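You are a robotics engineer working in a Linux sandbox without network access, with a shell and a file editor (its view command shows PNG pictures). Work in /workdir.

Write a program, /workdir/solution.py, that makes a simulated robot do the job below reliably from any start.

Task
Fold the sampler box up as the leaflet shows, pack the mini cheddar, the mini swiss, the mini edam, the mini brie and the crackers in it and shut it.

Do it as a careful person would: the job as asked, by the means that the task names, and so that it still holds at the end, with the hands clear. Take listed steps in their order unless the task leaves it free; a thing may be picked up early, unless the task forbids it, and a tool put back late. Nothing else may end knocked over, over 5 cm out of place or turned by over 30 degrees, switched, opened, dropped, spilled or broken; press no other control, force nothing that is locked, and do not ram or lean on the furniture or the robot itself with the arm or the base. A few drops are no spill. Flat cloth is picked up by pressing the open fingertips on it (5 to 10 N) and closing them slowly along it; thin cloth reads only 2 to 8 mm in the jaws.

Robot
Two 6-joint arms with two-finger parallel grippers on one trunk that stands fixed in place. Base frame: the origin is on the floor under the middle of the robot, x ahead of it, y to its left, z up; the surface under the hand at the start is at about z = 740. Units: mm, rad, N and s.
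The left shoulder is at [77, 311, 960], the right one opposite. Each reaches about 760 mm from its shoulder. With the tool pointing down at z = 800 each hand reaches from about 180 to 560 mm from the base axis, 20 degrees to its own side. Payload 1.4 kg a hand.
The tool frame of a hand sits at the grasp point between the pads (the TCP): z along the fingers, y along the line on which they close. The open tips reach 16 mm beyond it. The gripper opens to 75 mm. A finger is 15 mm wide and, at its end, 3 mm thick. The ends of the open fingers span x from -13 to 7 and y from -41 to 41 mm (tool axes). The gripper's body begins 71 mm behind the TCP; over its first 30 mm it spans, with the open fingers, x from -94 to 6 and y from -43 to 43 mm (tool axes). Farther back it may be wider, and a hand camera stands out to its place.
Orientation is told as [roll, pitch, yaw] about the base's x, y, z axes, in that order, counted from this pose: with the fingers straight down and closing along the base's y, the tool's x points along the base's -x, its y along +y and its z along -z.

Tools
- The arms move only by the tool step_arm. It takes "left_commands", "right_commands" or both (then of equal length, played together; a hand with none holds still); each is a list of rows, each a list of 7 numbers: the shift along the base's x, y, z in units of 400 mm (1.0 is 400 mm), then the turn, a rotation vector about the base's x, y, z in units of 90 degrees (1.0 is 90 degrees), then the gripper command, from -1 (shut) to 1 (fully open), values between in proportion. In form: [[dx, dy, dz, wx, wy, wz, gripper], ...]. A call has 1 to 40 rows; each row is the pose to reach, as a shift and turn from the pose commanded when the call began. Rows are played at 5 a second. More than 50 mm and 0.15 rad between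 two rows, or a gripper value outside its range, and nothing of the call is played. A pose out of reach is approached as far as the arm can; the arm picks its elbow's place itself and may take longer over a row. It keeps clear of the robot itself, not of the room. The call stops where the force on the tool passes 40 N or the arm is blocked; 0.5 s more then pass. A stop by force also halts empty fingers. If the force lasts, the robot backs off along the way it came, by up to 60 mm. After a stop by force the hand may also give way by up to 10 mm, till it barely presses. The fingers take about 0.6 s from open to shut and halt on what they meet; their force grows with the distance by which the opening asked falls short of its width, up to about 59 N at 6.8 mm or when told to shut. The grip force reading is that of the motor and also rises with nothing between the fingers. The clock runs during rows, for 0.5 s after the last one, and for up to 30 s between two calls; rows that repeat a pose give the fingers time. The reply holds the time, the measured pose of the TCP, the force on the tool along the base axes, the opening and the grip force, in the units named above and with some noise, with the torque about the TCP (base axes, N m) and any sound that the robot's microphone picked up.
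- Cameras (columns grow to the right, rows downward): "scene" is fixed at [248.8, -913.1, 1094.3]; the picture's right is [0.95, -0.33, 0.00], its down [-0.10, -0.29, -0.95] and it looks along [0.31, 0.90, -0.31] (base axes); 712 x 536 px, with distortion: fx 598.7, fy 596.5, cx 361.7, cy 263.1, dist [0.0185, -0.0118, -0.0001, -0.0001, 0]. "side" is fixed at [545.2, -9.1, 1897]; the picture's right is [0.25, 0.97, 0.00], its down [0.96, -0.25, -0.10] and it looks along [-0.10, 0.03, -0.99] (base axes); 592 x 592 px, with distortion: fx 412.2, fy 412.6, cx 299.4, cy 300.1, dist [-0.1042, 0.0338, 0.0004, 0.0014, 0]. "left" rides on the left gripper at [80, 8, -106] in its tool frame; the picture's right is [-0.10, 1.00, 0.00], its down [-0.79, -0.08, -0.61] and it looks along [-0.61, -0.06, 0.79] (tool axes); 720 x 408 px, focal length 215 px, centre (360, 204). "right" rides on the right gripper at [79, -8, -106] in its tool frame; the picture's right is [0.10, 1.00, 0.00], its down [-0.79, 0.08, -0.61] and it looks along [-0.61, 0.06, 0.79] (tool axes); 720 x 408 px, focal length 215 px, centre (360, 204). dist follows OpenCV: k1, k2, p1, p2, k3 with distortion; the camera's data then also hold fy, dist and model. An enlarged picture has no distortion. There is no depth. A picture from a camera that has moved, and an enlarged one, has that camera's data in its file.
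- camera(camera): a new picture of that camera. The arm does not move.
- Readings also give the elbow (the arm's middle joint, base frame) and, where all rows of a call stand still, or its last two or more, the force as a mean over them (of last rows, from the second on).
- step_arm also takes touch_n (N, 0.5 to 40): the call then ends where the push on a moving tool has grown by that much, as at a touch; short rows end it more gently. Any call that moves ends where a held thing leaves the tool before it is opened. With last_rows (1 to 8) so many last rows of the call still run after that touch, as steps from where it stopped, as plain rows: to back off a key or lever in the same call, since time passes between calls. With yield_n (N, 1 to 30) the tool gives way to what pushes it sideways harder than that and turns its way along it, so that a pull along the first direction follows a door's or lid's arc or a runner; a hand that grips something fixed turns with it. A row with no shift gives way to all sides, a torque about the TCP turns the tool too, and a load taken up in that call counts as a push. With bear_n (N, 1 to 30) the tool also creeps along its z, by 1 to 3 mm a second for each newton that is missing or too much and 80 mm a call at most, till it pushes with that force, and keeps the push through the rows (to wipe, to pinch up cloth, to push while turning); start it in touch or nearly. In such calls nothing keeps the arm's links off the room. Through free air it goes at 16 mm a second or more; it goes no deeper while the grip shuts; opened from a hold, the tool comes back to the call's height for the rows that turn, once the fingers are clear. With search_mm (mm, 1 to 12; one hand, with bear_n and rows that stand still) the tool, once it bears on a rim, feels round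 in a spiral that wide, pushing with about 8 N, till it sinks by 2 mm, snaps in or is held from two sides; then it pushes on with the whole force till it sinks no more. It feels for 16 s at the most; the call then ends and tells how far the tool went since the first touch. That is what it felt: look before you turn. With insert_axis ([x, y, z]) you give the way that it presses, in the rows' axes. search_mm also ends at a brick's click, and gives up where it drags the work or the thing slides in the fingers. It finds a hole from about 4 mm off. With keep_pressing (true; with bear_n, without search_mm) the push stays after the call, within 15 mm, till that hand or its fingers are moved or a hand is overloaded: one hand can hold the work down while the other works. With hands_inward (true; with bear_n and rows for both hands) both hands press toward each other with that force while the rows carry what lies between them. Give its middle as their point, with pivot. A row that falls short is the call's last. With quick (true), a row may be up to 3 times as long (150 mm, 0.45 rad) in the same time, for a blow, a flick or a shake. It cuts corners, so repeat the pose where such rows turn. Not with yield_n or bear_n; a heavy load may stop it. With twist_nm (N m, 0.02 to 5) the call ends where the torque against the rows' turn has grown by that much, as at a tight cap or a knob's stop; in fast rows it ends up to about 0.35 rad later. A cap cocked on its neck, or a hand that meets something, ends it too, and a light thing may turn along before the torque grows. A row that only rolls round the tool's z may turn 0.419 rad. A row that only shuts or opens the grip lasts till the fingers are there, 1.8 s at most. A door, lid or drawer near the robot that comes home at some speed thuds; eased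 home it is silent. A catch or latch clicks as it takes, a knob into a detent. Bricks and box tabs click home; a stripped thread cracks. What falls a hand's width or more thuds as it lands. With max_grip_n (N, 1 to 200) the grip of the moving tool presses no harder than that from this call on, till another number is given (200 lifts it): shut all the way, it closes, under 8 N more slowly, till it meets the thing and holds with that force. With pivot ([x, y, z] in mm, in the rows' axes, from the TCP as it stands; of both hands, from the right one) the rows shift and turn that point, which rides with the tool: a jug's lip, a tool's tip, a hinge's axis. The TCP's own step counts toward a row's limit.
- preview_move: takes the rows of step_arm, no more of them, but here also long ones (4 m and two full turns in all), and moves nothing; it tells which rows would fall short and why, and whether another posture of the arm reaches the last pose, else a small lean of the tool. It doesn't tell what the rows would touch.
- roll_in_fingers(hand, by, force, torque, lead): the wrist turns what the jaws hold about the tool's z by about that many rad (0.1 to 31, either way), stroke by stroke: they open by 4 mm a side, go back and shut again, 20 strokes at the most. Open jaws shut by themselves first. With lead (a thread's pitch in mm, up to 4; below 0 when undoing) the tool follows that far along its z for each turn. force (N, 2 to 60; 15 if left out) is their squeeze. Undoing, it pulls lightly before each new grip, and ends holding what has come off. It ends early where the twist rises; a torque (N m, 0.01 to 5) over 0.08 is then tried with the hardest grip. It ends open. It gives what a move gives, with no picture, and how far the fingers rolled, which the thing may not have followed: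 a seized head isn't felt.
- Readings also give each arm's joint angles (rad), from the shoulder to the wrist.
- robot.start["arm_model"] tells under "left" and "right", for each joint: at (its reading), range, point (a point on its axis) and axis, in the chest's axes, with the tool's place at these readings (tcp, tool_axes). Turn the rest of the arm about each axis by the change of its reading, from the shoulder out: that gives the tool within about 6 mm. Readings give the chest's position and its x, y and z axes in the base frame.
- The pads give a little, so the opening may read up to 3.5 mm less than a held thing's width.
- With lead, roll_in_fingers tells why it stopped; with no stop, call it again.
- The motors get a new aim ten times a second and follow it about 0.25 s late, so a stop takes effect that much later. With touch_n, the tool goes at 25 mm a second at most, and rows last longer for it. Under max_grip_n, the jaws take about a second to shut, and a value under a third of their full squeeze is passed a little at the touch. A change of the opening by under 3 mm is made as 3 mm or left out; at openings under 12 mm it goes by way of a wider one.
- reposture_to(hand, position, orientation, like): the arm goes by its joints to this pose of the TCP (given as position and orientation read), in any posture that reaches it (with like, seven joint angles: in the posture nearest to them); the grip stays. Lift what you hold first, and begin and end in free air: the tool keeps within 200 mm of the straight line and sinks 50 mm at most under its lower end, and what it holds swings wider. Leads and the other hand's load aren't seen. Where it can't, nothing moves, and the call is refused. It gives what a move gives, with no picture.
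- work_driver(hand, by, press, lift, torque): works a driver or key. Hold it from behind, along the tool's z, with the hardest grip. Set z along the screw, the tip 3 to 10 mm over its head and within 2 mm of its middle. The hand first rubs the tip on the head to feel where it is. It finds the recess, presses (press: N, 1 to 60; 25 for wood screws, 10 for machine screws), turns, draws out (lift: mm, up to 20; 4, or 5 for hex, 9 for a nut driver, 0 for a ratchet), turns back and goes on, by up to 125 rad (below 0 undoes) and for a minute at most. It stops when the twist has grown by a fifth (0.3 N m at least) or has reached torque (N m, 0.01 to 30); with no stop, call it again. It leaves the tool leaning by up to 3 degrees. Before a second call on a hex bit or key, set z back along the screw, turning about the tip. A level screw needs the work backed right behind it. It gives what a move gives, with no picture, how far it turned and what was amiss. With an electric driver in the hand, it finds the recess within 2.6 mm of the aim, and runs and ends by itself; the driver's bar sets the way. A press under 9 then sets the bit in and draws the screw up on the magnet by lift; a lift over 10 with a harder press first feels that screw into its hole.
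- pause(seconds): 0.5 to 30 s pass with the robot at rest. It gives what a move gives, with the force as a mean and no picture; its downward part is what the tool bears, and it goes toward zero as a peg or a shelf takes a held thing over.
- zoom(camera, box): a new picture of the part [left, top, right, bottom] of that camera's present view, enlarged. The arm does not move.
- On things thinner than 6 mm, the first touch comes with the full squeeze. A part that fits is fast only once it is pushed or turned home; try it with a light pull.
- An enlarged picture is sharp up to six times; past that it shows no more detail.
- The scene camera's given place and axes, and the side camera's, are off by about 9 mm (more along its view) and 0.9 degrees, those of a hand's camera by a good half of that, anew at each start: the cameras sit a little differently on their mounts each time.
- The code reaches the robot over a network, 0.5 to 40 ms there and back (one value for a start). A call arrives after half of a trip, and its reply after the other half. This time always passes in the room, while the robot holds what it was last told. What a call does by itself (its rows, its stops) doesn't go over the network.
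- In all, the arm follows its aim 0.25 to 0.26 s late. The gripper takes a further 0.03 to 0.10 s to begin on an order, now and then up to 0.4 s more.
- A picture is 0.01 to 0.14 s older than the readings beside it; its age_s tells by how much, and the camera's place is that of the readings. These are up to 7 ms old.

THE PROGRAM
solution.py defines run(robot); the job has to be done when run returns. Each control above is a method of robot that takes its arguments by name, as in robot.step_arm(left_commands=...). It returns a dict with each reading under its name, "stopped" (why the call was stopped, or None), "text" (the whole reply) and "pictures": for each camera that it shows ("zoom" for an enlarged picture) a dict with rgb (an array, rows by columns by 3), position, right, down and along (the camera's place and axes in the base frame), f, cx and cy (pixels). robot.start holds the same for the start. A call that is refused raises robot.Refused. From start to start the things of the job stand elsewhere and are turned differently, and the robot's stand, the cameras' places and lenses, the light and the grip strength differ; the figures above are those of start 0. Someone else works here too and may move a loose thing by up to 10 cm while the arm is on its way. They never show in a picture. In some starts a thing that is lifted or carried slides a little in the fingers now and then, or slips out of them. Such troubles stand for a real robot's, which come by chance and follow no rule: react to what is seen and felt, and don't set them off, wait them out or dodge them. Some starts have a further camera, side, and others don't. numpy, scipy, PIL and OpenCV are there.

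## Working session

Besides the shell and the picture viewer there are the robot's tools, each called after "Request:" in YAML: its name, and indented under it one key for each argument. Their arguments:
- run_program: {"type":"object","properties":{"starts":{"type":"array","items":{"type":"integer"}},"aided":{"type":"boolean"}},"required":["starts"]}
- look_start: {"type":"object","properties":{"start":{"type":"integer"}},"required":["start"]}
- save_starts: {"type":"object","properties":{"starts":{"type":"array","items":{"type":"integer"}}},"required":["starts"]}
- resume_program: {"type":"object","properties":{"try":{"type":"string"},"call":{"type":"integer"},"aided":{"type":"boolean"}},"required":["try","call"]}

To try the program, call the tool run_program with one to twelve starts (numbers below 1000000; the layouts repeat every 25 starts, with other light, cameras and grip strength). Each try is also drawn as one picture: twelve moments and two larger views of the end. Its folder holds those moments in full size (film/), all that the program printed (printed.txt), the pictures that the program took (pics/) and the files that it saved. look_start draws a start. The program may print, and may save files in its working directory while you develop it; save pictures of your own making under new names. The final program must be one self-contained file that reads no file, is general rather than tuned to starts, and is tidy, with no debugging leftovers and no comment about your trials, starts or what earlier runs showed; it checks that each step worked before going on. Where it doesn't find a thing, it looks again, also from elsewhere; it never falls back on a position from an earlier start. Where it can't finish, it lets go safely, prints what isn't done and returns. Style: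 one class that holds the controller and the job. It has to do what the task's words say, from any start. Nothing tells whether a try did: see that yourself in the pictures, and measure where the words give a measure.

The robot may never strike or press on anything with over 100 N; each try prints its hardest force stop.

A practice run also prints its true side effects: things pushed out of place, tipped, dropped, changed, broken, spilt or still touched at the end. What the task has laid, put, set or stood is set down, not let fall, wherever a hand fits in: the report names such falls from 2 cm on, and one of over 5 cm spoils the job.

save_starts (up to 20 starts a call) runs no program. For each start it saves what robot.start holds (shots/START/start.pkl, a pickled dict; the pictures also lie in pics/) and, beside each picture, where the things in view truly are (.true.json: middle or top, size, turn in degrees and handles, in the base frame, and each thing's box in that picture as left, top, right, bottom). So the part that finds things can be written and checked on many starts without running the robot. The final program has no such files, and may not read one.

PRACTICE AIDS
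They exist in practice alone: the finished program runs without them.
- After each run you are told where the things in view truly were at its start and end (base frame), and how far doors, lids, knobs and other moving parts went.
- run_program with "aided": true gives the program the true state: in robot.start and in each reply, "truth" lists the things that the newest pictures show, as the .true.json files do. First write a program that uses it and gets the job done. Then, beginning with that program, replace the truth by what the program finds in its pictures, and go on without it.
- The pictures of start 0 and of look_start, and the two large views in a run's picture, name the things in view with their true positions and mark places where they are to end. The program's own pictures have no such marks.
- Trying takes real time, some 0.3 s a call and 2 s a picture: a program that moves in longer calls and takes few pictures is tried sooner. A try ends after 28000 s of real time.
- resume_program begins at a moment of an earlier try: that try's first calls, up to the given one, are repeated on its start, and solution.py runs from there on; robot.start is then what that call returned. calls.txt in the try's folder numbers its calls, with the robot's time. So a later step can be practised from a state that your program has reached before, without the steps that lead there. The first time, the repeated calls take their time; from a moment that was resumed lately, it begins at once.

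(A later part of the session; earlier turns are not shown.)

Request:
run_program:
  starts: [13,14,15,18,19,20,21,23,24,3]
  aided: true

```text
start 13: the program ran to its end; ended at 2712 s after 3117 calls; force stops 1, the hardest at 40 N; side effects: none; picture: runs/101_start13/film.png
truly, at the start (base frame, mm): sampler box middle [457.0, 6.0, 741.0], turned 156.0 degrees; mini cheddar middle [539.0, 316.0, 751.0], turned 102.0 degrees; sampler box inside top [456.0, 5.0, 743.0], turned 156.0 degrees; mini swiss middle [415.0, -426.0, 751.0], turned -148.0 degrees; mini edam middle [431.0, 365.0, 751.0], turned -24.0 degrees; mini brie middle [730.0, 206.0, 751.0], turned -147.0 degrees; crackers middle [515.0, -585.0, 751.0], turned 32.0 degrees; sampler box right back ear middle [292.0, -59.0, 741.0], turned to 0.0 degrees (shut 90.0, open 0.0); sampler box right side middle [345.0, 57.0, 741.0], turned to 0.0 degrees (shut 90.0, open 0.0); sampler box right front ear middle [398.0, 173.0, 741.0], turned to -0.0 degrees (shut 90.0, open 0.0); sampler box right lid wing middle [249.0, -179.0, 741.0], turned to 0.0 degrees (shut 90.0, open 0.0); sampler box back wall middle [404.0, -110.0, 741.0], turned to -0.0 degrees (shut 90.0, open 0.0); sampler box lid middle [353.0, -222.0, 741.0], turned to 0.0 degrees (shut 90.0, open 0.0); sampler box front wall middle [510.0, 123.0, 741.0], turned to -0.0 degrees (shut 90.0, open 0.0); sampler box wall top middle [523.0, 150.0, 741.0], turned to -0.0 degrees (shut 90.0, open 0.0); sampler box left back ear middle [516.0, -161.0, 741.0], turned to 0.0 degrees (shut 90.0, open 0.0)
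truly, at the end (base frame, mm): sampler box middle [409.0, 64.0, 741.0], turned -178.0 degrees; mini cheddar middle [418.0, 62.0, 754.0], turned -179.0 degrees; sampler box inside top [409.0, 62.0, 743.0], turned -178.0 degrees; mini swiss middle [359.0, -23.0, 759.0], turned -178.0 degrees; mini edam middle [364.0, 109.0, 754.0], turned -179.0 degrees; mini brie middle [380.0, 21.0, 776.0], turned 168.0 degrees; crackers middle [364.0, 13.0, 754.0], turned 0.0 degrees; sampler box wall top middle [405.0, 162.0, 795.0], turned to 79.0 degrees (shut 90.0, open 0.0); sampler box right front ear middle [338.0, 160.0, 768.0], turned to 89.6 degrees (shut 90.0, open 0.0); sampler box front wall middle [405.0, 166.0, 768.0], turned to 89.6 degrees (shut 90.0, open 0.0); sampler box inner wall middle [405.0, 158.0, 770.0], turned to 100.1 degrees (shut 90.0, open 0.0); sampler box lid flap middle [405.0, 154.0, 766.0], turned to 86.2 degrees (shut 90.0, open 0.0); sampler box right side middle [312.0, 60.0, 768.0], turned to 89.6 degrees (shut 90.0, open 0.0); sampler box right lid wing middle [317.0, 57.0, 770.0], turned to 91.1 degrees (shut 90.0, open 0.0); sampler box lid middle [409.0, 57.0, 791.0], turned to 93.7 degrees (shut 90.0, open 0.0); sampler box right back ear middle [345.0, -37.0, 768.0], turned to 89.5 degrees (shut 90.0, open 0.0)
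truly, parts that move: sampler box right back ear turns from 90 (shut) to 0 (open) degrees: 0 at the start, -73.1 to 172 on the way, 89.5 at the end; sampler box right side turns from 90 (shut) to 0 (open) degrees: 0 at the start, 0 to 159.4 on the way, 89.6 at the end; sampler box right front ear turns from 90 (shut) to 0 (open) degrees: -0 at the start, -73.1 to 172 on the way, 89.6 at the end; sampler box right lid wing turns from 90 (shut) to 0 (open) degrees: 0 at the start, 0 to 172 on the way, 91.1 at the end; sampler box back wall turns from 90 (shut) to 0 (open) degrees: -0 at the start, -0.3 to 90.5 on the way, 88.3 at the end; sampler box lid turns from 90 (shut) to 0 (open) degrees: 0 at the start, -1.9 to 93.8 on the way, 93.7 at the end; sampler box front wall turns from 90 (shut) to 0 (open) degrees: -0 at the start, -0.1 to 91.4 on the way, 89.6 at the end; sampler box wall top turns from 90 (shut) to 0 (open) degrees: -0 at the start, -1.6 to 92.4 on the way, 79 at the end

start 14: the program ran to its end; ended at 1992 s after 2586 calls; force stops 0; side effects: none; picture: runs/101_start14/film.png
truly, at the start (base frame, mm): sampler box middle [462.0, -8.0, 741.0], turned 165.0 degrees; mini cheddar middle [487.0, 313.0, 751.0], turned -31.0 degrees; sampler box inside top [461.0, -10.0, 743.0], turned 165.0 degrees; mini swiss middle [360.0, -484.0, 751.0], turned 29.0 degrees; mini edam middle [682.0, 220.0, 751.0], turned 51.0 degrees; mini brie middle [621.0, 350.0, 751.0], turned -131.0 degrees; crackers middle [605.0, -541.0, 751.0], turned 144.0 degrees; sampler box lid flap middle [364.0, -365.0, 741.0], turned to 0.0 degrees (shut 90.0, open 0.0); sampler box right lid wing middle [286.0, -225.0, 741.0], turned to 0.0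 degrees (shut 90.0, open 0.0); sampler box lid middle [396.0, -251.0, 741.0], turned to 0.0 degrees (shut 90.0, open 0.0); sampler box left lid wing middle [504.0, -284.0, 741.0], turned to 0.0 degrees (shut 90.0, open 0.0); sampler box right front ear middle [377.0, 147.0, 741.0], turned to -0.0 degrees (shut 90.0, open 0.0); sampler box inner wall middle [511.0, 173.0, 741.0], turned to 0.0 degrees (shut 90.0, open 0.0)
truly, at the end (base frame, mm): sampler box middle [393.0, 21.0, 741.0], turned -179.0 degrees; mini cheddar middle [403.0, 20.0, 754.0], turned 180.0 degrees; sampler box inside top [393.0, 20.0, 743.0], turned -179.0 degrees; mini swiss middle [433.0, 66.0, 754.0], turned 0.0 degrees; mini edam middle [435.0, -28.0, 754.0], turned 0.0 degrees; mini brie middle [352.0, 67.0, 754.0], turned 178.0 degrees; crackers middle [349.0, -32.0, 754.0], turned -178.0 degrees; sampler box wall top middle [392.0, 120.0, 795.0], turned to 79.7 degrees (shut 90.0, open 0.0); sampler box right front ear middle [324.0, 119.0, 768.0], turned to 89.6 degrees (shut 90.0, open 0.0); sampler box front wall middle [392.0, 123.0, 768.0], turned to 89.6 degrees (shut 90.0, open 0.0); sampler box inner wall middle [392.0, 116.0, 770.0], turned to 99.4 degrees (shut 90.0, open 0.0); sampler box lid flap middle [392.0, 113.0, 766.0], turned to 88.6 degrees (shut 90.0, open 0.0); sampler box right back ear middle [326.0, -78.0, 768.0], turned to 89.8 degrees (shut 90.0, open 0.0); sampler box back wall middle [394.0, -80.0, 768.0], turned to 90.3 degrees (shut 90.0, open 0.0); sampler box right side middle [296.0, 20.0, 768.0], turned to 89.4 degrees (shut 90.0, open 0.0); sampler box right lid wing middle [300.0, 18.0, 770.0], turned to 88.0 degrees (shut 90.0, open 0.0)
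truly, parts that move: sampler box lid flap turns from 90 (shut) to 0 (open) degrees: 0 at the start, 0 to 108.5 on the way, 88.6 at the end; sampler box right lid wing turns from 90 (shut) to 0 (open) degrees: 0 at the start, 0 to 171.6 on the way, 88 at the end; sampler box lid turns from 90 (shut) to 0 (open) degrees: 0 at the start, -1.7 to 91.7 on the way, 91.7 at the end; sampler box left lid wing turns from 90 (shut) to 0 (open) degrees: 0 at the start, 0 to 172 on the way, 100 at the end; sampler box right front ear turns from 90 (shut) to 0 (open) degrees: -0 at the start, -36.8 to 172 on the way, 89.6 at the end; sampler box inner wall turns from 90 (shut) to 0 (open) degrees: 0 at the start, 0 to 108.6 on the way, 99.4 at the end; sampler box wall top turns from 90 (shut) to 0 (open) degrees: -0 at the start, -0.2 to 101.8 on the way, 79.7 at the end; sampler box right back ear turns from 90 (shut) to 0 (open) degrees: 0 at the start, -36.7 to 172 on the way, 89.8 at the end

start 15: the program ran to its end; ended at 3142 s after 2944 calls; force stops 1, the hardest at 46 N; side effects: none; picture: runs/101_start15/film.png
truly, at the start (base frame, mm): sampler box middle [321.0, 64.0, 741.0], turned 156.0 degrees; mini cheddar middle [277.0, 318.0, 751.0], turned 115.0 degrees; sampler box inside top [320.0, 63.0, 743.0], turned 156.0 degrees; mini swiss middle [452.0, -368.0, 751.0], turned 2.0 degrees; mini edam middle [355.0, 513.0, 751.0], turned 156.0 degrees; mini brie middle [603.0, 252.0, 751.0], turned 96.0 degrees; crackers middle [265.0, -492.0, 751.0], turned 69.0 degrees; sampler box left lid wing middle [321.0, -215.0, 741.0], turned to 0.0 degrees (shut 90.0, open 0.0); sampler box lid flap middle [171.0, -274.0, 741.0], turned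 to 0.0 degrees (shut 90.0, open 0.0); sampler box right front ear middle [260.0, 231.0, 741.0], turned to -0.0 degrees (shut 90.0, open 0.0); sampler box inner wall middle [397.0, 236.0, 741.0], turned to -0.0 degrees (shut 90.0, open 0.0); sampler box lid middle [219.0, -166.0, 741.0], turned to -0.0 degrees (shut 90.0, open 0.0); sampler box wall top middle [385.0, 209.0, 741.0], turned to -0.0 degrees (shut 90.0, open 0.0); tasting sign middle [324.0, -860.0, 781.0], turned -90.0 degrees; toothpick pot middle [240.0, -850.0, 772.0], turned -90.0 degrees; sampler box front wall middle [373.0, 182.0, 741.0], turned to -0.0 degrees (shut 90.0, open 0.0)
truly, at the end (base frame, mm): sampler box middle [414.0, 16.0, 741.0], turned 180.0 degrees; mini cheddar middle [423.0, 15.0, 754.0], turned -179.0 degrees; sampler box inside top [414.0, 14.0, 743.0], turned 180.0 degrees; mini swiss middle [372.0, -35.0, 776.0], turned -180.0 degrees; mini edam middle [371.0, 62.0, 754.0], turned 178.0 degrees; mini brie middle [452.0, -33.0, 754.0], turned -1.0 degrees; crackers middle [370.0, -36.0, 754.0], turned 180.0 degrees; sampler box lid flap middle [413.0, -307.0, 876.0], turned to 56.3 degrees (shut 90.0, open 0.0); sampler box right lid wing middle [320.0, -212.0, 831.0], turned to 87.3 degrees (shut 90.0, open 0.0); sampler box lid middle [413.0, -219.0, 811.0], turned to -2.0 degrees (shut 90.0, open 0.0); sampler box left lid wing middle [505.0, -213.0, 831.0], turned to 91.3 degrees (shut 90.0, open 0.0); sampler box wall top middle [415.0, 114.0, 795.0], turned to 81.0 degrees (shut 90.0, open 0.0); sampler box right front ear middle [347.0, 114.0, 769.0], turned to 89.6 degrees (shut 90.0, open 0.0); sampler box front wall middle [415.0, 117.0, 768.0], turned to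 89.5 degrees (shut 90.0, open 0.0); sampler box inner wall middle [415.0, 110.0, 769.0], turned to 98.1 degrees (shut 90.0, open 0.0); sampler box right back ear middle [346.0, -83.0, 769.0], turned to 89.1 degrees (shut 90.0, open 0.0)
truly, parts that move: sampler box left lid wing turns from 90 (shut) to 0 (open) degrees: 0 at the start, 0 to 172 on the way, 91.3 at the end; sampler box lid flap turns from 90 (shut) to 0 (open) degrees: 0 at the start, 0 to 101.9 on the way, 56.3 at the end; sampler box right front ear turns from 90 (shut) to 0 (open) degrees: -0 at the start, -48 to 169.9 on the way, 89.6 at the end; sampler box inner wall turns from 90 (shut) to 0 (open) degrees: -0 at the start, -0.1 to 108.9 on the way, 98.1 at the end; sampler box lid turns from 90 (shut) to 0 (open) degrees: -0 at the start, -2 to 13.7 on the way, -2 at the end; sampler box wall top turns from 90 (shut) to 0 (open) degrees: -0 at the start, -0.4 to 96.5 on the way, 81 at the end; sampler box front wall turns from 90 (shut) to 0 (open) degrees: -0 at the start, -0.1 to 92.7 on the way, 89.5 at the end; sampler box right side turns from 90 (shut) to 0 (open) degrees: 0 at the start, 0 to 152.6 on the way, 88.9 at the end

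start 18: the program ran to its end; ended at 1781 s after 2280 calls; force stops 1, the hardest at 66 N; side effects: mini crackers broken; picture: runs/101_start18/film.png
truly, at the start (base frame, mm): sampler box middle [457.0, 105.0, 741.0], turned 176.0 degrees; mini cheddar middle [676.0, 394.0, 751.0], turned 152.0 degrees; sampler box inside top [457.0, 104.0, 743.0], turned 176.0 degrees; mini swiss middle [365.0, -425.0, 751.0], turned 167.0 degrees; mini edam middle [548.0, 463.0, 751.0], turned -150.0 degrees; mini brie middle [418.0, 430.0, 751.0], turned -96.0 degrees; crackers middle [545.0, -354.0, 751.0], turned -103.0 degrees; sampler box lid flap middle [428.0, -263.0, 741.0], turned to 0.0 degrees (shut 90.0, open 0.0); sampler box right lid wing middle [324.0, -140.0, 741.0], turned to 0.0 degrees (shut 90.0, open 0.0); sampler box lid middle [437.0, -145.0, 741.0], turned to 0.0 degrees (shut 90.0, open 0.0); sampler box right front ear middle [344.0, 242.0, 741.0], turned to -0.0 degrees (shut 90.0, open 0.0); sampler box inner wall middle [471.0, 292.0, 741.0], turned to 0.0 degrees (shut 90.0, open 0.0); sampler box wall top middle [469.0, 263.0, 741.0], turned to -0.0 degrees (shut 90.0, open 0.0); sampler box left lid wing middle [550.0, -158.0, 741.0], turned to 0.0 degrees (shut 90.0, open 0.0); sampler box front wall middle [467.0, 233.0, 741.0], turned to -0.0 degrees (shut 90.0, open 0.0)
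truly, at the end (base frame, mm): sampler box middle [407.0, 25.0, 741.0], turned -179.0 degrees; mini cheddar middle [676.0, 394.0, 751.0], turned 152.0 degrees; sampler box inside top [407.0, 24.0, 743.0], turned -179.0 degrees; mini swiss middle [365.0, -425.0, 751.0], turned 167.0 degrees; mini edam middle [548.0, 463.0, 751.0], turned -150.0 degrees; mini brie middle [418.0, 430.0, 751.0], turned -96.0 degrees; crackers middle [548.0, -451.0, 751.0], turned -116.0 degrees; sampler box lid flap middle [410.0, -292.0, 883.0], turned to 58.1 degrees (shut 90.0, open 0.0); sampler box right lid wing middle [319.0, -201.0, 835.0], turned to 95.1 degrees (shut 90.0, open 0.0); sampler box lid middle [409.0, -207.0, 815.0], turned to -1.4 degrees (shut 90.0, open 0.0); sampler box left lid wing middle [501.0, -199.0, 835.0], turned to 91.3 degrees (shut 90.0, open 0.0); sampler box wall top middle [406.0, 124.0, 795.0], turned to 80.4 degrees (shut 90.0, open 0.0); sampler box front wall middle [406.0, 127.0, 768.0], turned to 89.5 degrees (shut 90.0, open 0.0); sampler box inner wall middle [406.0, 120.0, 770.0], turned to 98.8 degrees (shut 90.0, open 0.0); sampler box right back ear middle [340.0, -74.0, 769.0], turned to 89.4 degrees (shut 90.0, open 0.0); sampler box back wall middle [408.0, -99.0, 755.0], turned to 30.1 degrees (shut 90.0, open 0.0)
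truly, parts that move: sampler box lid flap turns from 90 (shut) to 0 (open) degrees: 0 at the start, 0 to 105.1 on the way, 58.1 at the end; sampler box right lid wing turns from 90 (shut) to 0 (open) degrees: 0 at the start, 0 to 172 on the way, 95.1 at the end; sampler box lid turns from 90 (shut) to 0 (open) degrees: 0 at the start, -1.4 to 14.2 on the way, -1.4 at the end; sampler box right front ear turns from 90 (shut) to 0 (open) degrees: -0 at the start, -76.5 to 172 on the way, 89.6 at the end; sampler box inner wall turns from 90 (shut) to 0 (open) degrees: 0 at the start, -0.6 to 110.7 on the way, 98.8 at the end; sampler box wall top turns from 90 (shut) to 0 (open) degrees: -0 at the start, -0 to 105.5 on the way, 80.4 at the end; sampler box left lid wing turns from 90 (shut) to 0 (open) degrees: 0 at the start, 0 to 172 on the way, 91.3 at the end; sampler box front wall turns from 90 (shut) to 0 (open) degrees: -0 at the start, -0.1 to 90.5 on the way, 89.5 at the end

start 19: the program ran to its end; ended at 2612 s after 2660 calls; force stops 0; side effects: none; picture: runs/101_start19/film.png
truly, at the start (base frame, mm): sampler box middle [506.0, 1.0, 741.0], turned 157.0 degrees; mini cheddar middle [639.0, 392.0, 751.0], turned 159.0 degrees; sampler box inside top [506.0, 0.0, 743.0], turned 157.0 degrees; mini swiss middle [330.0, -472.0, 751.0], turned -166.0 degrees; mini edam middle [446.0, 339.0, 751.0], turned -97.0 degrees; mini brie middle [657.0, 257.0, 751.0], turned -32.0 degrees; crackers middle [480.0, -558.0, 751.0], turned -160.0 degrees; sampler box lid flap middle [362.0, -339.0, 741.0], turned to 0.0 degrees (shut 90.0, open 0.0); sampler box lid middle [408.0, -230.0, 741.0], turned to 0.0 degrees (shut 90.0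, open 0.0); sampler box right lid wing middle [303.0, -189.0, 741.0], turned to 0.0 degrees (shut 90.0, open 0.0); sampler box left lid wing middle [511.0, -278.0, 741.0], turned to 0.0 degrees (shut 90.0, open 0.0); sampler box right front ear middle [443.0, 167.0, 741.0], turned to -0.0 degrees (shut 90.0, open 0.0)
truly, at the end (base frame, mm): sampler box middle [399.0, 29.0, 741.0], turned -180.0 degrees; mini cheddar middle [639.0, 392.0, 751.0], turned 159.0 degrees; sampler box inside top [399.0, 27.0, 743.0], turned -180.0 degrees; mini swiss middle [357.0, 75.0, 776.0], turned 179.0 degrees; mini edam middle [360.0, 71.0, 754.0], turned 178.0 degrees; mini brie middle [554.0, 289.0, 751.0], turned -95.0 degrees; crackers middle [355.0, -21.0, 754.0], turned -180.0 degrees; sampler box lid flap middle [401.0, -289.0, 884.0], turned to 55.5 degrees (shut 90.0, open 0.0); sampler box right lid wing middle [309.0, -196.0, 835.0], turned to 91.3 degrees (shut 90.0, open 0.0); sampler box lid middle [401.0, -203.0, 815.0], turned to -1.2 degrees (shut 90.0, open 0.0); sampler box left lid wing middle [490.0, -195.0, 835.0], turned to 96.3 degrees (shut 90.0, open 0.0); sampler box wall top middle [399.0, 128.0, 795.0], turned to 80.3 degrees (shut 90.0, open 0.0); sampler box right front ear middle [331.0, 127.0, 769.0], turned to 89.6 degrees (shut 90.0, open 0.0); sampler box front wall middle [399.0, 131.0, 768.0], turned to 89.5 degrees (shut 90.0, open 0.0); sampler box inner wall middle [399.0, 124.0, 770.0], turned to 98.9 degrees (shut 90.0, open 0.0); sampler box right back ear middle [332.0, -71.0, 769.0], turned to 87.3 degrees (shut 90.0, open 0.0)
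truly, parts that move: sampler box lid flap turns from 90 (shut) to 0 (open) degrees: 0 at the start, 0 to 105.2 on the way, 55.5 at the end; sampler box lid turns from 90 (shut) to 0 (open) degrees: 0 at the start, -1.5 to 14.2 on the way, -1.2 at the end; sampler box right lid wing turns from 90 (shut) to 0 (open) degrees: 0 at the start, 0 to 158.2 on the way, 91.3 at the end; sampler box left lid wing turns from 90 (shut) to 0 (open) degrees: 0 at the start, 0 to 172 on the way, 96.3 at the end; sampler box right front ear turns from 90 (shut) to 0 (open) degrees: -0 at the start, -74.6 to 172 on the way, 89.6 at the end; sampler box back wall turns from 90 (shut) to 0 (open) degrees: -0 at the start, -0.9 to 31.3 on the way, 30.3 at the end; sampler box right back ear turns from 90 (shut) to 0 (open) degrees: 0 at the start, -74.6 to 172 on the way, 87.3 at the end; sampler box wall top turns from 90 (shut) to 0 (open) degrees: -0 at the start, -0 to 103.9 on the way, 80.3 at the end

start 20: the program ran to its end; ended at 2579 s after 2580 calls; force stops 0; side effects: none; picture: runs/101_start20/film.png
truly, at the start (base frame, mm): sampler box middle [465.0, 153.0, 741.0], turned 154.0 degrees; mini cheddar middle [480.0, 525.0, 751.0], turned 127.0 degrees; sampler box inside top [464.0, 151.0, 743.0], turned 154.0 degrees; mini swiss middle [405.0, -333.0, 751.0], turned 59.0 degrees; mini edam middle [717.0, 319.0, 751.0], turned 106.0 degrees; mini brie middle [581.0, 527.0, 751.0], turned 137.0 degrees; crackers middle [627.0, -333.0, 751.0], turned -1.0 degrees; sampler box right lid wing middle [251.0, -25.0, 741.0], turned to 0.0 degrees (shut 90.0, open 0.0); sampler box right side middle [355.0, 208.0, 741.0], turned to 0.0 degrees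 (shut 90.0, open 0.0); sampler box lid middle [354.0, -72.0, 741.0], turned to 0.0 degrees (shut 90.0, open 0.0); sampler box right back ear middle [298.0, 93.0, 741.0], turned to 0.0 degrees (shut 90.0, open 0.0); sampler box right front ear middle [412.0, 322.0, 741.0], turned to -0.0 degrees (shut 90.0, open 0.0); sampler box lid flap middle [301.0, -178.0, 741.0], turned to 0.0 degrees (shut 90.0, open 0.0); sampler box back wall middle [408.0, 38.0, 741.0], turned to -0.0 degrees (shut 90.0, open 0.0); sampler box front wall middle [522.0, 268.0, 741.0], turned to -0.0 degrees (shut 90.0, open 0.0); sampler box left lid wing middle [453.0, -126.0, 741.0], turned to 0.0 degrees (shut 90.0, open 0.0)
truly, at the end (base frame, mm): sampler box middle [408.0, 23.0, 741.0], turned -180.0 degrees; mini cheddar middle [415.0, 23.0, 754.0], turned 180.0 degrees; sampler box inside top [408.0, 21.0, 743.0], turned -180.0 degrees; mini swiss middle [351.0, 66.0, 776.0], turned -180.0 degrees; mini edam middle [368.0, 67.0, 754.0], turned 177.0 degrees; mini brie middle [369.0, -28.0, 776.0], turned -179.0 degrees; crackers middle [366.0, -30.0, 754.0], turned 0.0 degrees; sampler box lid flap middle [409.0, -300.0, 879.0], turned to 52.8 degrees (shut 90.0, open 0.0); sampler box right lid wing middle [315.0, -204.0, 833.0], turned to 85.6 degrees (shut 90.0, open 0.0); sampler box lid middle [408.0, -211.0, 812.0], turned to -1.6 degrees (shut 90.0, open 0.0); sampler box left lid wing middle [497.0, -204.0, 832.0], turned to 100.1 degrees (shut 90.0, open 0.0); sampler box wall top middle [408.0, 121.0, 795.0], turned to 80.8 degrees (shut 90.0, open 0.0); sampler box right front ear middle [341.0, 121.0, 768.0], turned to 89.6 degrees (shut 90.0, open 0.0); sampler box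 front wall middle [408.0, 124.0, 768.0], turned to 89.5 degrees (shut 90.0, open 0.0); sampler box inner wall middle [408.0, 117.0, 770.0], turned to 98.4 degrees (shut 90.0, open 0.0); sampler box right back ear middle [341.0, -78.0, 768.0], turned to 85.9 degrees (shut 90.0, open 0.0)
truly, parts that move: sampler box right lid wing turns from 90 (shut) to 0 (open) degrees: 0 at the start, 0 to 170.2 on the way, 85.6 at the end; sampler box right side turns from 90 (shut) to 0 (open) degrees: 0 at the start, 0 to 159.9 on the way, 89.1 at the end; sampler box lid turns from 90 (shut) to 0 (open) degrees: 0 at the start, -1.6 to 13.3 on the way, -1.6 at the end; sampler box right back ear turns from 90 (shut) to 0 (open) degrees: 0 at the start, -74.5 to 172 on the way, 85.9 at the end; sampler box right front ear turns from 90 (shut) to 0 (open) degrees: -0 at the start, -74.5 to 172 on the way, 89.6 at the end; sampler box lid flap turns from 90 (shut) to 0 (open) degrees: 0 at the start, 0 to 100.9 on the way, 52.8 at the end; sampler box back wall turns from 90 (shut) to 0 (open) degrees: -0 at the start, -0.1 to 47.9 on the way, 29.3 at the end; sampler box front wall turns from 90 (shut) to 0 (open) degrees: -0 at the start, -0.1 to 90.6 on the way, 89.5 at the end

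start 21: the program ran to its end; ended at 1791 s after 2292 calls; force stops 0; side effects: none; picture: runs/101_start21/film.png
truly, at the start (base frame, mm): sampler box middle [453.0, 47.0, 741.0], turned -167.0 degrees; mini cheddar middle [384.0, 391.0, 751.0], turned 61.0 degrees; sampler box inside top [454.0, 45.0, 743.0], turned -167.0 degrees; mini swiss middle [405.0, -410.0, 751.0], turned 57.0 degrees; mini edam middle [603.0, 318.0, 751.0], turned -105.0 degrees; mini brie middle [693.0, 305.0, 751.0], turned 84.0 degrees; crackers middle [700.0, -395.0, 751.0], turned -177.0 degrees; sampler box right lid wing middle [402.0, -227.0, 741.0], turned to 0.0 degrees (shut 90.0, open 0.0); sampler box inner wall middle [410.0, 229.0, 741.0], turned to 0.0 degrees (shut 90.0, open 0.0); sampler box wall top middle [417.0, 200.0, 741.0], turned to -0.0 degrees (shut 90.0, open 0.0); sampler box lid flap middle [538.0, -313.0, 741.0], turned to 0.0 degrees (shut 90.0, open 0.0); sampler box right front ear middle [304.0, 142.0, 741.0], turned to -0.0 degrees (shut 90.0, open 0.0); sampler box front wall middle [424.0, 171.0, 741.0], turned to -0.0 degrees (shut 90.0, open 0.0); sampler box lid middle [511.0, -198.0, 741.0], turned to 0.0 degrees (shut 90.0, open 0.0); sampler box right back ear middle [363.0, -106.0, 741.0], turned to 0.0 degrees (shut 90.0, open 0.0)
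truly, at the end (base frame, mm): sampler box middle [404.0, 25.0, 741.0], turned -180.0 degrees; mini cheddar middle [414.0, 22.0, 754.0], turned 0.0 degrees; sampler box inside top [404.0, 23.0, 743.0], turned -180.0 degrees; mini swiss middle [441.0, 74.0, 754.0], turned -2.0 degrees; mini edam middle [362.0, 70.0, 754.0], turned 179.0 degrees; mini brie middle [355.0, 65.0, 776.0], turned 175.0 degrees; crackers middle [365.0, -26.0, 754.0], turned -178.0 degrees; sampler box lid flap middle [406.0, -294.0, 883.0], turned to 55.6 degrees (shut 90.0, open 0.0); sampler box right lid wing middle [316.0, -201.0, 835.0], turned to 96.4 degrees (shut 90.0, open 0.0); sampler box lid middle [406.0, -207.0, 815.0], turned to -1.6 degrees (shut 90.0, open 0.0); sampler box left lid wing middle [495.0, -200.0, 835.0], turned to 96.4 degrees (shut 90.0, open 0.0); sampler box wall top middle [403.0, 123.0, 795.0], turned to 80.2 degrees (shut 90.0, open 0.0); sampler box right front ear middle [336.0, 123.0, 768.0], turned to 89.6 degrees (shut 90.0, open 0.0); sampler box front wall middle [403.0, 127.0, 768.0], turned to 89.6 degrees (shut 90.0, open 0.0); sampler box inner wall middle [403.0, 119.0, 770.0], turned to 99.0 degrees (shut 90.0, open 0.0); sampler box right back ear middle [338.0, -76.0, 768.0], turned to 86.4 degrees (shut 90.0, open 0.0)
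truly, parts that move: sampler box right lid wing turns from 90 (shut) to 0 (open) degrees: 0 at the start, 0 to 172 on the way, 96.4 at the end; sampler box inner wall turns from 90 (shut) to 0 (open) degrees: 0 at the start, -0.1 to 110.4 on the way, 99 at the end; sampler box wall top turns from 90 (shut) to 0 (open) degrees: -0 at the start, -0.4 to 101 on the way, 80.2 at the end; sampler box lid flap turns from 90 (shut) to 0 (open) degrees: 0 at the start, 0 to 103.2 on the way, 55.6 at the end; sampler box right front ear turns from 90 (shut) to 0 (open) degrees: -0 at the start, -71.9 to 172 on the way, 89.6 at the end; sampler box front wall turns from 90 (shut) to 0 (open) degrees: -0 at the start, -0.1 to 90.7 on the way, 89.6 at the end; sampler box lid turns from 90 (shut) to 0 (open) degrees: 0 at the start, -1.6 to 13.5 on the way, -1.6 at the end; sampler box right back ear turns from 90 (shut) to 0 (open) degrees: 0 at the start, -71.9 to 172 on the way, 86.4 at the end

start 23: the program ran to its end; ended at 2092 s after 2517 calls; force stops 1, the hardest at 47 N; side effects: mini edam on the floor; mini edam was dropped, not set down; picture: runs/101_start23/film.png
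truly, at the start (base frame, mm): sampler box middle [467.0, 56.0, 741.0], turned 160.0 degrees; mini cheddar middle [377.0, 421.0, 751.0], turned 145.0 degrees; sampler box inside top [466.0, 55.0, 743.0], turned 160.0 degrees; mini swiss middle [407.0, -398.0, 751.0], turned -67.0 degrees; mini edam middle [377.0, 296.0, 751.0], turned 5.0 degrees; mini brie middle [666.0, 57.0, 751.0], turned 72.0 degrees; crackers middle [641.0, -381.0, 751.0], turned 109.0 degrees; sampler box lid flap middle [343.0, -292.0, 741.0], turned to 0.0 degrees (shut 90.0, open 0.0); sampler box left lid wing middle [488.0, -222.0, 741.0], turned to 0.0 degrees (shut 90.0, open 0.0); sampler box lid middle [383.0, -180.0, 741.0], turned to 0.0 degrees (shut 90.0, open 0.0); sampler box right front ear middle [394.0, 218.0, 741.0], turned to -0.0 degrees (shut 90.0, open 0.0); sampler box right lid wing middle [275.0, -146.0, 741.0], turned to 0.0 degrees (shut 90.0, open 0.0); toothpick pot middle [340.0, -900.0, 772.0], turned -90.0 degrees; tasting sign middle [424.0, -910.0, 781.0], turned -90.0 degrees
truly, at the end (base frame, mm): sampler box middle [393.0, 26.0, 741.0], turned -178.0 degrees; mini cheddar middle [405.0, 26.0, 754.0], turned -179.0 degrees; sampler box inside top [393.0, 24.0, 743.0], turned -178.0 degrees; mini swiss middle [358.0, -26.0, 776.0], turned 180.0 degrees; mini brie middle [348.0, 72.0, 754.0], turned -177.0 degrees; crackers middle [355.0, -25.0, 754.0], turned -178.0 degrees; sampler box lid flap middle [403.0, -294.0, 880.0], turned to 56.0 degrees (shut 90.0, open 0.0); sampler box right lid wing middle [309.0, -203.0, 833.0], turned to 92.4 degrees (shut 90.0, open 0.0); sampler box lid middle [400.0, -207.0, 813.0], turned to -1.3 degrees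 (shut 90.0, open 0.0); sampler box left lid wing middle [489.0, -198.0, 833.0], turned to 96.3 degrees (shut 90.0, open 0.0); sampler box wall top middle [390.0, 125.0, 795.0], turned to 79.4 degrees (shut 90.0, open 0.0); sampler box right front ear middle [322.0, 123.0, 769.0], turned to 89.6 degrees (shut 90.0, open 0.0); sampler box front wall middle [390.0, 128.0, 768.0], turned to 89.6 degrees (shut 90.0, open 0.0); sampler box inner wall middle [390.0, 121.0, 770.0], turned to 99.7 degrees (shut 90.0, open 0.0); sampler box right back ear middle [328.0, -78.0, 769.0], turned to 82.8 degrees (shut 90.0, open 0.0); sampler box back wall middle [397.0, -99.0, 755.0], turned to 29.2 degrees (shut 90.0, open 0.0)
truly, parts that move: sampler box lid flap turns from 90 (shut) to 0 (open) degrees: 0 at the start, 0 to 106.3 on the way, 56 at the end; sampler box left lid wing turns from 90 (shut) to 0 (open) degrees: 0 at the start, 0 to 172 on the way, 96.3 at the end; sampler box lid turns from 90 (shut) to 0 (open) degrees: 0 at the start, -1.6 to 13.9 on the way, -1.3 at the end; sampler box right front ear turns from 90 (shut) to 0 (open) degrees: -0 at the start, -25.5 to 172 on the way, 89.6 at the end; sampler box right lid wing turns from 90 (shut) to 0 (open) degrees: 0 at the start, 0 to 172 on the way, 92.4 at the end; sampler box inner wall turns from 90 (shut) to 0 (open) degrees: 0 at the start, -0.1 to 110.5 on the way, 99.7 at the end; sampler box wall top turns from 90 (shut) to 0 (open) degrees: -0 at the start, -0 to 97.9 on the way, 79.4 at the end; sampler box right side turns from 90 (shut) to 0 (open) degrees: 0 at the start, 0 to 145.5 on the way, 88.7 at the end

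start 24: the program ran to its end; ended at 2663 s after 2551 calls; force stops 0; side effects: none; picture: runs/101_start24/film.png
truly, at the start (base frame, mm): sampler box middle [364.0, -15.0, 741.0], turned -162.0 degrees; mini cheddar middle [598.0, 275.0, 751.0], turned 114.0 degrees; sampler box inside top [365.0, -16.0, 743.0], turned -162.0 degrees; mini swiss middle [339.0, -575.0, 751.0], turned -67.0 degrees; mini edam middle [360.0, 285.0, 751.0], turned 144.0 degrees; mini brie middle [564.0, 154.0, 751.0], turned 97.0 degrees; crackers middle [543.0, -467.0, 751.0], turned -159.0 degrees; sampler box right lid wing middle [335.0, -292.0, 741.0], turned to 0.0 degrees (shut 90.0, open 0.0); sampler box lid flap middle [478.0, -366.0, 741.0], turned to 0.0 degrees (shut 90.0, open 0.0); sampler box lid middle [442.0, -254.0, 741.0], turned to 0.0 degrees (shut 90.0, open 0.0); sampler box inner wall middle [307.0, 164.0, 741.0], turned to 0.0 degrees (shut 90.0, open 0.0); sampler box right back ear middle [286.0, -174.0, 741.0], turned to 0.0 degrees (shut 90.0, open 0.0); sampler box wall top middle [316.0, 136.0, 741.0], turned to -0.0 degrees (shut 90.0, open 0.0); sampler box front wall middle [325.0, 108.0, 741.0], turned to -0.0 degrees (shut 90.0, open 0.0); sampler box left front ear middle [442.0, 145.0, 741.0], turned to -0.0 degrees (shut 90.0, open 0.0); sampler box back wall middle [404.0, -137.0, 741.0], turned to -0.0 degrees (shut 90.0, open 0.0)
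truly, at the end (base frame, mm): sampler box middle [390.0, 23.0, 741.0], turned -180.0 degrees; mini cheddar middle [398.0, 19.0, 754.0], turned -180.0 degrees; sampler box inside top [390.0, 21.0, 743.0], turned -180.0 degrees; mini swiss middle [430.0, 70.0, 754.0], turned 0.0 degrees; mini edam middle [348.0, 69.0, 754.0], turned -180.0 degrees; mini brie middle [346.0, 72.0, 776.0], turned -176.0 degrees; crackers middle [346.0, -27.0, 754.0], turned -179.0 degrees; sampler box lid flap middle [391.0, -298.0, 880.0], turned to 53.6 degrees (shut 90.0, open 0.0); sampler box right lid wing middle [300.0, -204.0, 833.0], turned to 93.4 degrees (shut 90.0, open 0.0); sampler box lid middle [391.0, -210.0, 813.0], turned to -1.3 degrees (shut 90.0, open 0.0); sampler box left lid wing middle [480.0, -203.0, 833.0], turned to 98.1 degrees (shut 90.0, open 0.0); sampler box wall top middle [390.0, 121.0, 795.0], turned to 82.3 degrees (shut 90.0, open 0.0); sampler box right front ear middle [322.0, 121.0, 768.0], turned to 89.6 degrees (shut 90.0, open 0.0); sampler box front wall middle [390.0, 125.0, 768.0], turned to 89.5 degrees (shut 90.0, open 0.0); sampler box inner wall middle [390.0, 118.0, 769.0], turned to 96.8 degrees (shut 90.0, open 0.0); sampler box right back ear middle [323.0, -78.0, 768.0], turned to 84.6 degrees (shut 90.0, open 0.0)
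truly, parts that move: sampler box right lid wing turns from 90 (shut) to 0 (open) degrees: 0 at the start, 0 to 172 on the way, 93.4 at the end; sampler box lid flap turns from 90 (shut) to 0 (open) degrees: 0 at the start, 0 to 101.9 on the way, 53.6 at the end; sampler box lid turns from 90 (shut) to 0 (open) degrees: 0 at the start, -1.9 to 13.6 on the way, -1.3 at the end; sampler box inner wall turns from 90 (shut) to 0 (open) degrees: 0 at the start, -0.1 to 110.4 on the way, 96.8 at the end; sampler box right back ear turns from 90 (shut) to 0 (open) degrees: 0 at the start, -78.6 to 160.5 on the way, 84.6 at the end; sampler box wall top turns from 90 (shut) to 0 (open) degrees: -0 at the start, -0 to 101.3 on the way, 82.3 at the end; sampler box front wall turns from 90 (shut) to 0 (open) degrees: -0 at the start, -0.2 to 90.5 on the way, 89.5 at the end; sampler box left front ear turns from 90 (shut) to 0 (open) degrees: -0 at the start, -76.8 to 172 on the way, 89.6 at the end

start 3: the program ran to its end; ended at 2428 s after 2454 calls; force stops 0; side effects: none; picture: runs/101_start3/film.png
truly, at the start (base frame, mm): sampler box middle [441.0, -62.0, 741.0], turned -166.0 degrees; mini cheddar middle [425.0, 234.0, 751.0], turned -41.0 degrees; sampler box inside top [441.0, -63.0, 743.0], turned -166.0 degrees; mini swiss middle [297.0, -288.0, 751.0], turned -74.0 degrees; mini edam middle [635.0, 233.0, 751.0], turned -65.0 degrees; mini brie middle [505.0, 339.0, 751.0], turned -116.0 degrees; crackers middle [574.0, -518.0, 751.0], turned -179.0 degrees; sampler box right back ear middle [353.0, -216.0, 741.0], turned to 0.0 degrees (shut 90.0, open 0.0); sampler box right side middle [322.0, -92.0, 741.0], turned to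 0.0 degrees (shut 90.0, open 0.0); sampler box back wall middle [473.0, -186.0, 741.0], turned to -0.0 degrees (shut 90.0, open 0.0); sampler box right lid wing middle [395.0, -336.0, 741.0], turned to 0.0 degrees (shut 90.0, open 0.0); sampler box lid middle [503.0, -305.0, 741.0], turned to 0.0 degrees (shut 90.0, open 0.0); sampler box right front ear middle [290.0, 32.0, 741.0], turned to -0.0 degrees (shut 90.0, open 0.0); sampler box left back ear middle [592.0, -155.0, 741.0], turned to 0.0 degrees (shut 90.0, open 0.0); sampler box front wall middle [409.0, 63.0, 741.0], turned to -0.0 degrees (shut 90.0, open 0.0); sampler box left lid wing middle [614.0, -280.0, 741.0], turned to 0.0 degrees (shut 90.0, open 0.0)
truly, at the end (base frame, mm): sampler box middle [404.0, 23.0, 741.0], turned 179.0 degrees; mini cheddar middle [412.0, 22.0, 754.0], turned -1.0 degrees; sampler box inside top [404.0, 21.0, 743.0], turned 179.0 degrees; mini swiss middle [362.0, 70.0, 754.0], turned 178.0 degrees; mini edam middle [362.0, -24.0, 776.0], turned 175.0 degrees; mini brie middle [354.0, 61.0, 776.0], turned 170.0 degrees; crackers middle [361.0, -23.0, 754.0], turned 179.0 degrees; sampler box right front ear middle [339.0, 123.0, 768.0], turned to 89.6 degrees (shut 90.0, open 0.0); sampler box wall top middle [406.0, 122.0, 795.0], turned to 81.6 degrees (shut 90.0, open 0.0); sampler box front wall middle [406.0, 125.0, 768.0], turned to 89.5 degrees (shut 90.0, open 0.0); sampler box inner wall middle [406.0, 118.0, 769.0], turned to 97.6 degrees (shut 90.0, open 0.0); sampler box lid flap middle [406.0, 114.0, 766.0], turned to 87.2 degrees (shut 90.0, open 0.0); sampler box right back ear middle [335.0, -74.0, 768.0], turned to 89.6 degrees (shut 90.0, open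 0.0); sampler box back wall middle [402.0, -79.0, 768.0], turned to 89.1 degrees (shut 90.0, open 0.0); sampler box left back ear middle [470.0, -77.0, 768.0], turned to 89.6 degrees (shut 90.0, open 0.0); sampler box right side middle [307.0, 25.0, 768.0], turned to 89.5 degrees (shut 90.0, open 0.0)
truly, parts that move: sampler box right back ear turns from 90 (shut) to 0 (open) degrees: 0 at the start, -48.9 to 172 on the way, 89.6 at the end; sampler box right side turns from 90 (shut) to 0 (open) degrees: 0 at the start, 0 to 154.1 on the way, 89.5 at the end; sampler box back wall turns from 90 (shut) to 0 (open) degrees: -0 at the start, -0.1 to 90.5 on the way, 89.1 at the end; sampler box right lid wing turns from 90 (shut) to 0 (open) degrees: 0 at the start, 0 to 170.5 on the way, 90 at the end; sampler box lid turns from 90 (shut) to 0 (open) degrees: 0 at the start, -1.6 to 92.9 on the way, 92.9 at the end; sampler box right front ear turns from 90 (shut) to 0 (open) degrees: -0 at the start, -56 to 172 on the way, 89.6 at the end; sampler box left back ear turns from 90 (shut) to 0 (open) degrees: 0 at the start, -43.6 to 172 on the way, 89.6 at the end; sampler box front wall turns from 90 (shut) to 0 (open) degrees: -0 at the start, -0.1 to 91 on the way, 89.5 at the end
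```

```bash
cd /workdir/dev
cat sm.py; python sm.py 101 21 24 | cut -c1-260
```

```text
"""Compact log: steps that went without trouble are left out. python sm.py RUN [start...] [-from N]"""
import sys,glob,re
a=sys.argv[1:]; since=0
if '-from' in a: i=a.index('-from'); since=int(a[i+1]); a=a[:i]
for d in sorted(glob.glob(f'/workdir/runs/{a[0]}_*'),key=lambda d:int(d.split('start')[-1])):
    if a[1:] and d.split('start')[-1] not in a[1:]: continue
    print('==',d.split('/')[-1]); B=re.split(r'\n(?=@|END|end )',open(d+'/log.txt').read().strip()); lab=lambda b:(re.match(r'@\d+ t=\d+ (.*?) -?(\d+\.\d|inf)',b) or [0,b])[1]
    L=[lab(b) for b in B]; last=None
    for i,b in enumerate(B):
        n=re.match(r'@(\d+)',b)
        if n and int(n[1])<since: continue
        b=re.sub(r' ?\[(settle [0-6]|fix [^]]*\]|\d+ heard[^]]*|\d+ STOP row \d+ \(\w+\): held thing left tool)\]|\n +goods: \d views(?=\n|$)','',b)
        again=L[i] in L[i+1:] and not L[i].startswith(('make way','move'))
        if again or re.search('SETBACK|WRONG|lost|TRUE|tilt|STOP|tight|^END|^end|settle|inf',b):
            k=re.sub(r'@\d+ t=\d+','',b)
            if k!=last: print(' '.join(l.strip()[:230] for l in b.split('\n')[:5]).replace('  ',' '))
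            last=k
== 101_start21
@408 t=354 fold the front ear- 2.4 l0.9 lea=0,pit=-15,fli=-1,ske=0 | r0.9 spo=[__50_-115],hea=72,pit=30 -> s-=85 fe-=87 [settle 7]
@806 t=632 lift the inner wall 3.5 l1.5 alo=22,fli=1,pit=15 -> (432,106,180) off [ 0. -4.5 0.3] inner=7 nip:53 nip:48
@1009 t=776 roll the front wall 3.5 l2.2 alo=0,fli=1,lea=45,pit=0 | r2.1 spo=[-25__60],hea=192,pit=30 -> front=90 inner=100 s+=90 top=80 [settle 7]
@1113 t=848 press the tabs home 4.4 l2.6 alo=0,fli=1,ske=0 ->
@2079 t=1593 pack the brie 4.0 l1.5 pla=[560_298___1],gri=[_-1___0_-14] | l1.1 pla=[359__66___3],gri=[_-1___0_-14] -> 44.0/47.9/5.7 goods: 18 views edam lost swiss lost
@2120 t=1687 pack the cheddar 4.4 l5.8 pla=[383_388___1],gri=[1_0_0] | l1.9 pla=[412__19___6],gri=[1_0_0] -> 36.0/39.9/9.8 goods: 9 views brie off 8 WRONG swiss [-15.1 -25.9 -84. ] WRONG edam [453.9 89.1 24. ] -> goods: WRONG swiss [-17.1 -25.6 -84. ] WRONG ed
@2204 t=1740 fetch the edam -inf SETBACK 2212 no way to fetch edam pack/relocate -> goods: WRONG swiss [-16.1 -25.6 -84. ] WRONG edam [458.9 89.1 22. ]
@2212 t=1740 fetch the edam -inf SETBACK 2220 no way to fetch edam pack/relocate -> goods: WRONG swiss [-17.1 -26.1 -82. ] WRONG edam [458.9 89.1 22. ] WRONG brie [4.3 4.3 1.2]
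@2220 t=1740 fetch the edam -inf SETBACK 2228 no way to fetch edam pack/relocate -> goods: WRONG swiss [-16.1 -26.1 -84. ] WRONG edam [458.9 89.1 22. ] WRONG brie [4.3 4.3 1.2]
@2228 t=1740 fetch the edam -inf SETBACK 2236 no way to fetch edam pack/relocate -> goods: WRONG swiss [-17.1 -26.1 -82. ] WRONG edam [458.9 89.1 22. ] WRONG brie [4.3 4.3 1.2]
@2236 t=1740 fetch the edam -inf SETBACK 2244 no way to fetch edam pack/relocate -> goods: WRONG swiss [-16.1 -26.1 -84. ] WRONG edam [458.9 89.1 22. ] WRONG brie [4.3 4.3 1.2]
@2244 t=1740 fetch the edam -inf SETBACK 2252 no way to fetch edam pack/relocate -> goods: WRONG swiss [-17.1 -26.1 -82. ] WRONG edam [458.9 89.1 22. ] WRONG brie [4.3 4.3 1.2]
@2252 t=1740 fetch the edam -inf SETBACK 2260 no way to fetch edam pack/relocate -> goods: WRONG swiss [-17.3 -26.1 -82.1] WRONG edam [458.9 89.1 22. ]
@2260 t=1740 fetch the edam -inf SETBACK 2268 no way to fetch edam pack/relocate -> goods: WRONG swiss [-16.3 -26.1 -84.1] WRONG edam [458.9 89.1 22. ]
@2268 t=1740 fetch the edam -inf SETBACK 2276 no way to fetch edam pack/relocate -> goods: WRONG swiss [-17.3 -26.1 -82.2] WRONG edam [458.9 89.1 22. ] WRONG brie [4.1 4.4 1. ]
@2276 t=1740 fetch the edam -inf SETBACK 2284 no way to fetch edam pack/relocate -> goods: WRONG swiss [-16.3 -26.1 -84.2] WRONG edam [458.9 89.1 22. ] WRONG brie [4.1 4.4 1. ]
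@2284 t=1740 fetch the edam -inf
END Stuck('fetch the edam')
end t=1740 calls=2292 cpu=263 mb=412
== 101_start24
@857 t=724 lift the inner wall 2.1 l0.9 alo=0,fli=1,pit=30 -> (444,155,181) off [-2.  3.5 1.1] inner=10 nip:60 nip:29 nip:52
@1317 t=1074 fold the wing- 1.7 r1.0 alo=220,fli=1,ske=0,lea=5,pit=0 | l1.2 spo=[_55_181],hea=288,pit=-15 -> w-=85
@1603 t=1308 lift the flap 3.6 r3.9 alo=32,fli=-1,pit=0 -> flap=13 nip:52 nip:41
@1807 t=1464 fold the back wall 3.6 r1.9 alo=0,fli=-1,ske=0,lea=45,pit=0 | l1.4 spo=[__0_-50],hea=0,pit=30 -> back=33 TRUE (438,142,179)
@2029 t=1644 pack the brie 4.0 l2.6 pla=[476_436___2],gri=[_-1___0_-14] | l1.1 pla=[359__67___3],gri=[_-1___0_-14] -> 44.0/48.2/8.4 goods: 18 views edam lost swiss lost WRONG brie [ 7.2 -0.9 -0.8]
@2070 t=1739 pack the cheddar 3.5 l1.6 pla=[608_275__-1],gri=[_1_38__0] | l1.0 pla=[412__19___6],gri=[_1_38__0] -> 36.0/40.0/7.7 goods: 18 views edam lost swiss lost WRONG brie [ 7.7 -0.9 0.2]
@2143 t=1841 find the goods -inf SETBACK 2177 no way to find goods -> goods: 18 views swiss lost edam on edge WRONG edam [407.3 -35.1  6. ] WRONG brie [ 7.2 -0.9 0.2]
@2177 t=1914 fetch the edam -inf SETBACK 2211 no way to fetch edam pack/relocate -> goods: 18 views swiss lost edam on edge WRONG edam [406.3 -35.1  4. ] WRONG brie [ 7.9 -0.8 0.1]
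@2211 t=1988 fetch the edam -inf SETBACK 2245 no way to fetch edam pack/relocate -> goods: 18 views swiss lost edam on edge WRONG edam [407.3 -35.1  6. ] WRONG brie [ 7.4 -0.8 0.1]
@2245 t=2063 fetch the edam -inf SETBACK 2279 no way to fetch edam pack/relocate -> goods: 18 views swiss lost edam on edge WRONG edam [406.3 -35.1  4. ] WRONG brie [ 7.8 -0.9 0.2]
@2279 t=2135 fetch the edam -inf SETBACK 2313 no way to fetch edam pack/relocate -> goods: 18 views swiss lost edam on edge WRONG edam [407.3 -35.1  6. ] WRONG brie [ 7.3 -0.9 0.2]
@2313 t=2208 fetch the edam -inf SETBACK 2347 no way to fetch edam pack/relocate -> back=28 goods: 18 views swiss lost edam on edge WRONG edam [406.3 -35.1  6. ] WRONG brie [ 7.4 -0.9 0.2]
@2347 t=2284 fetch the edam -inf SETBACK 2381 no way to fetch edam pack/relocate -> goods: 18 views swiss lost edam on edge WRONG edam [405.3 -34.1  4. ] WRONG brie [ 8. -0.8 0.1]
@2381 t=2359 fetch the edam -inf SETBACK 2415 no way to fetch edam pack/relocate -> goods: 18 views swiss lost edam on edge WRONG edam [406.3 -35.1  6. ] WRONG brie [ 7.5 -0.8 0.1]
@2415 t=2433 fetch the edam -inf SETBACK 2449 no way to fetch edam pack/relocate -> goods: 18 views swiss lost edam on edge WRONG edam [407.3 -35.1  6. ] WRONG brie [ 7.9 -0.9 0.2]
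@2449 t=2511 fetch the edam -inf SETBACK 2483 no way to fetch edam pack/relocate -> goods: 18 views swiss lost edam on edge WRONG edam [406.3 -35.1  6. ] WRONG brie [ 8. -0.9 0.2]
@2483 t=2586 fetch the edam -inf SETBACK 2517 no way to fetch edam pack/relocate -> goods: 18 views swiss lost edam on edge WRONG edam [405.3 -35.1  4. ] WRONG brie [ 7.5 -0.9 0.2]
@2517 t=2663 fetch the edam -inf
END Stuck('fetch the edam')
end t=2663 calls=2551 cpu=907 mb=395
```

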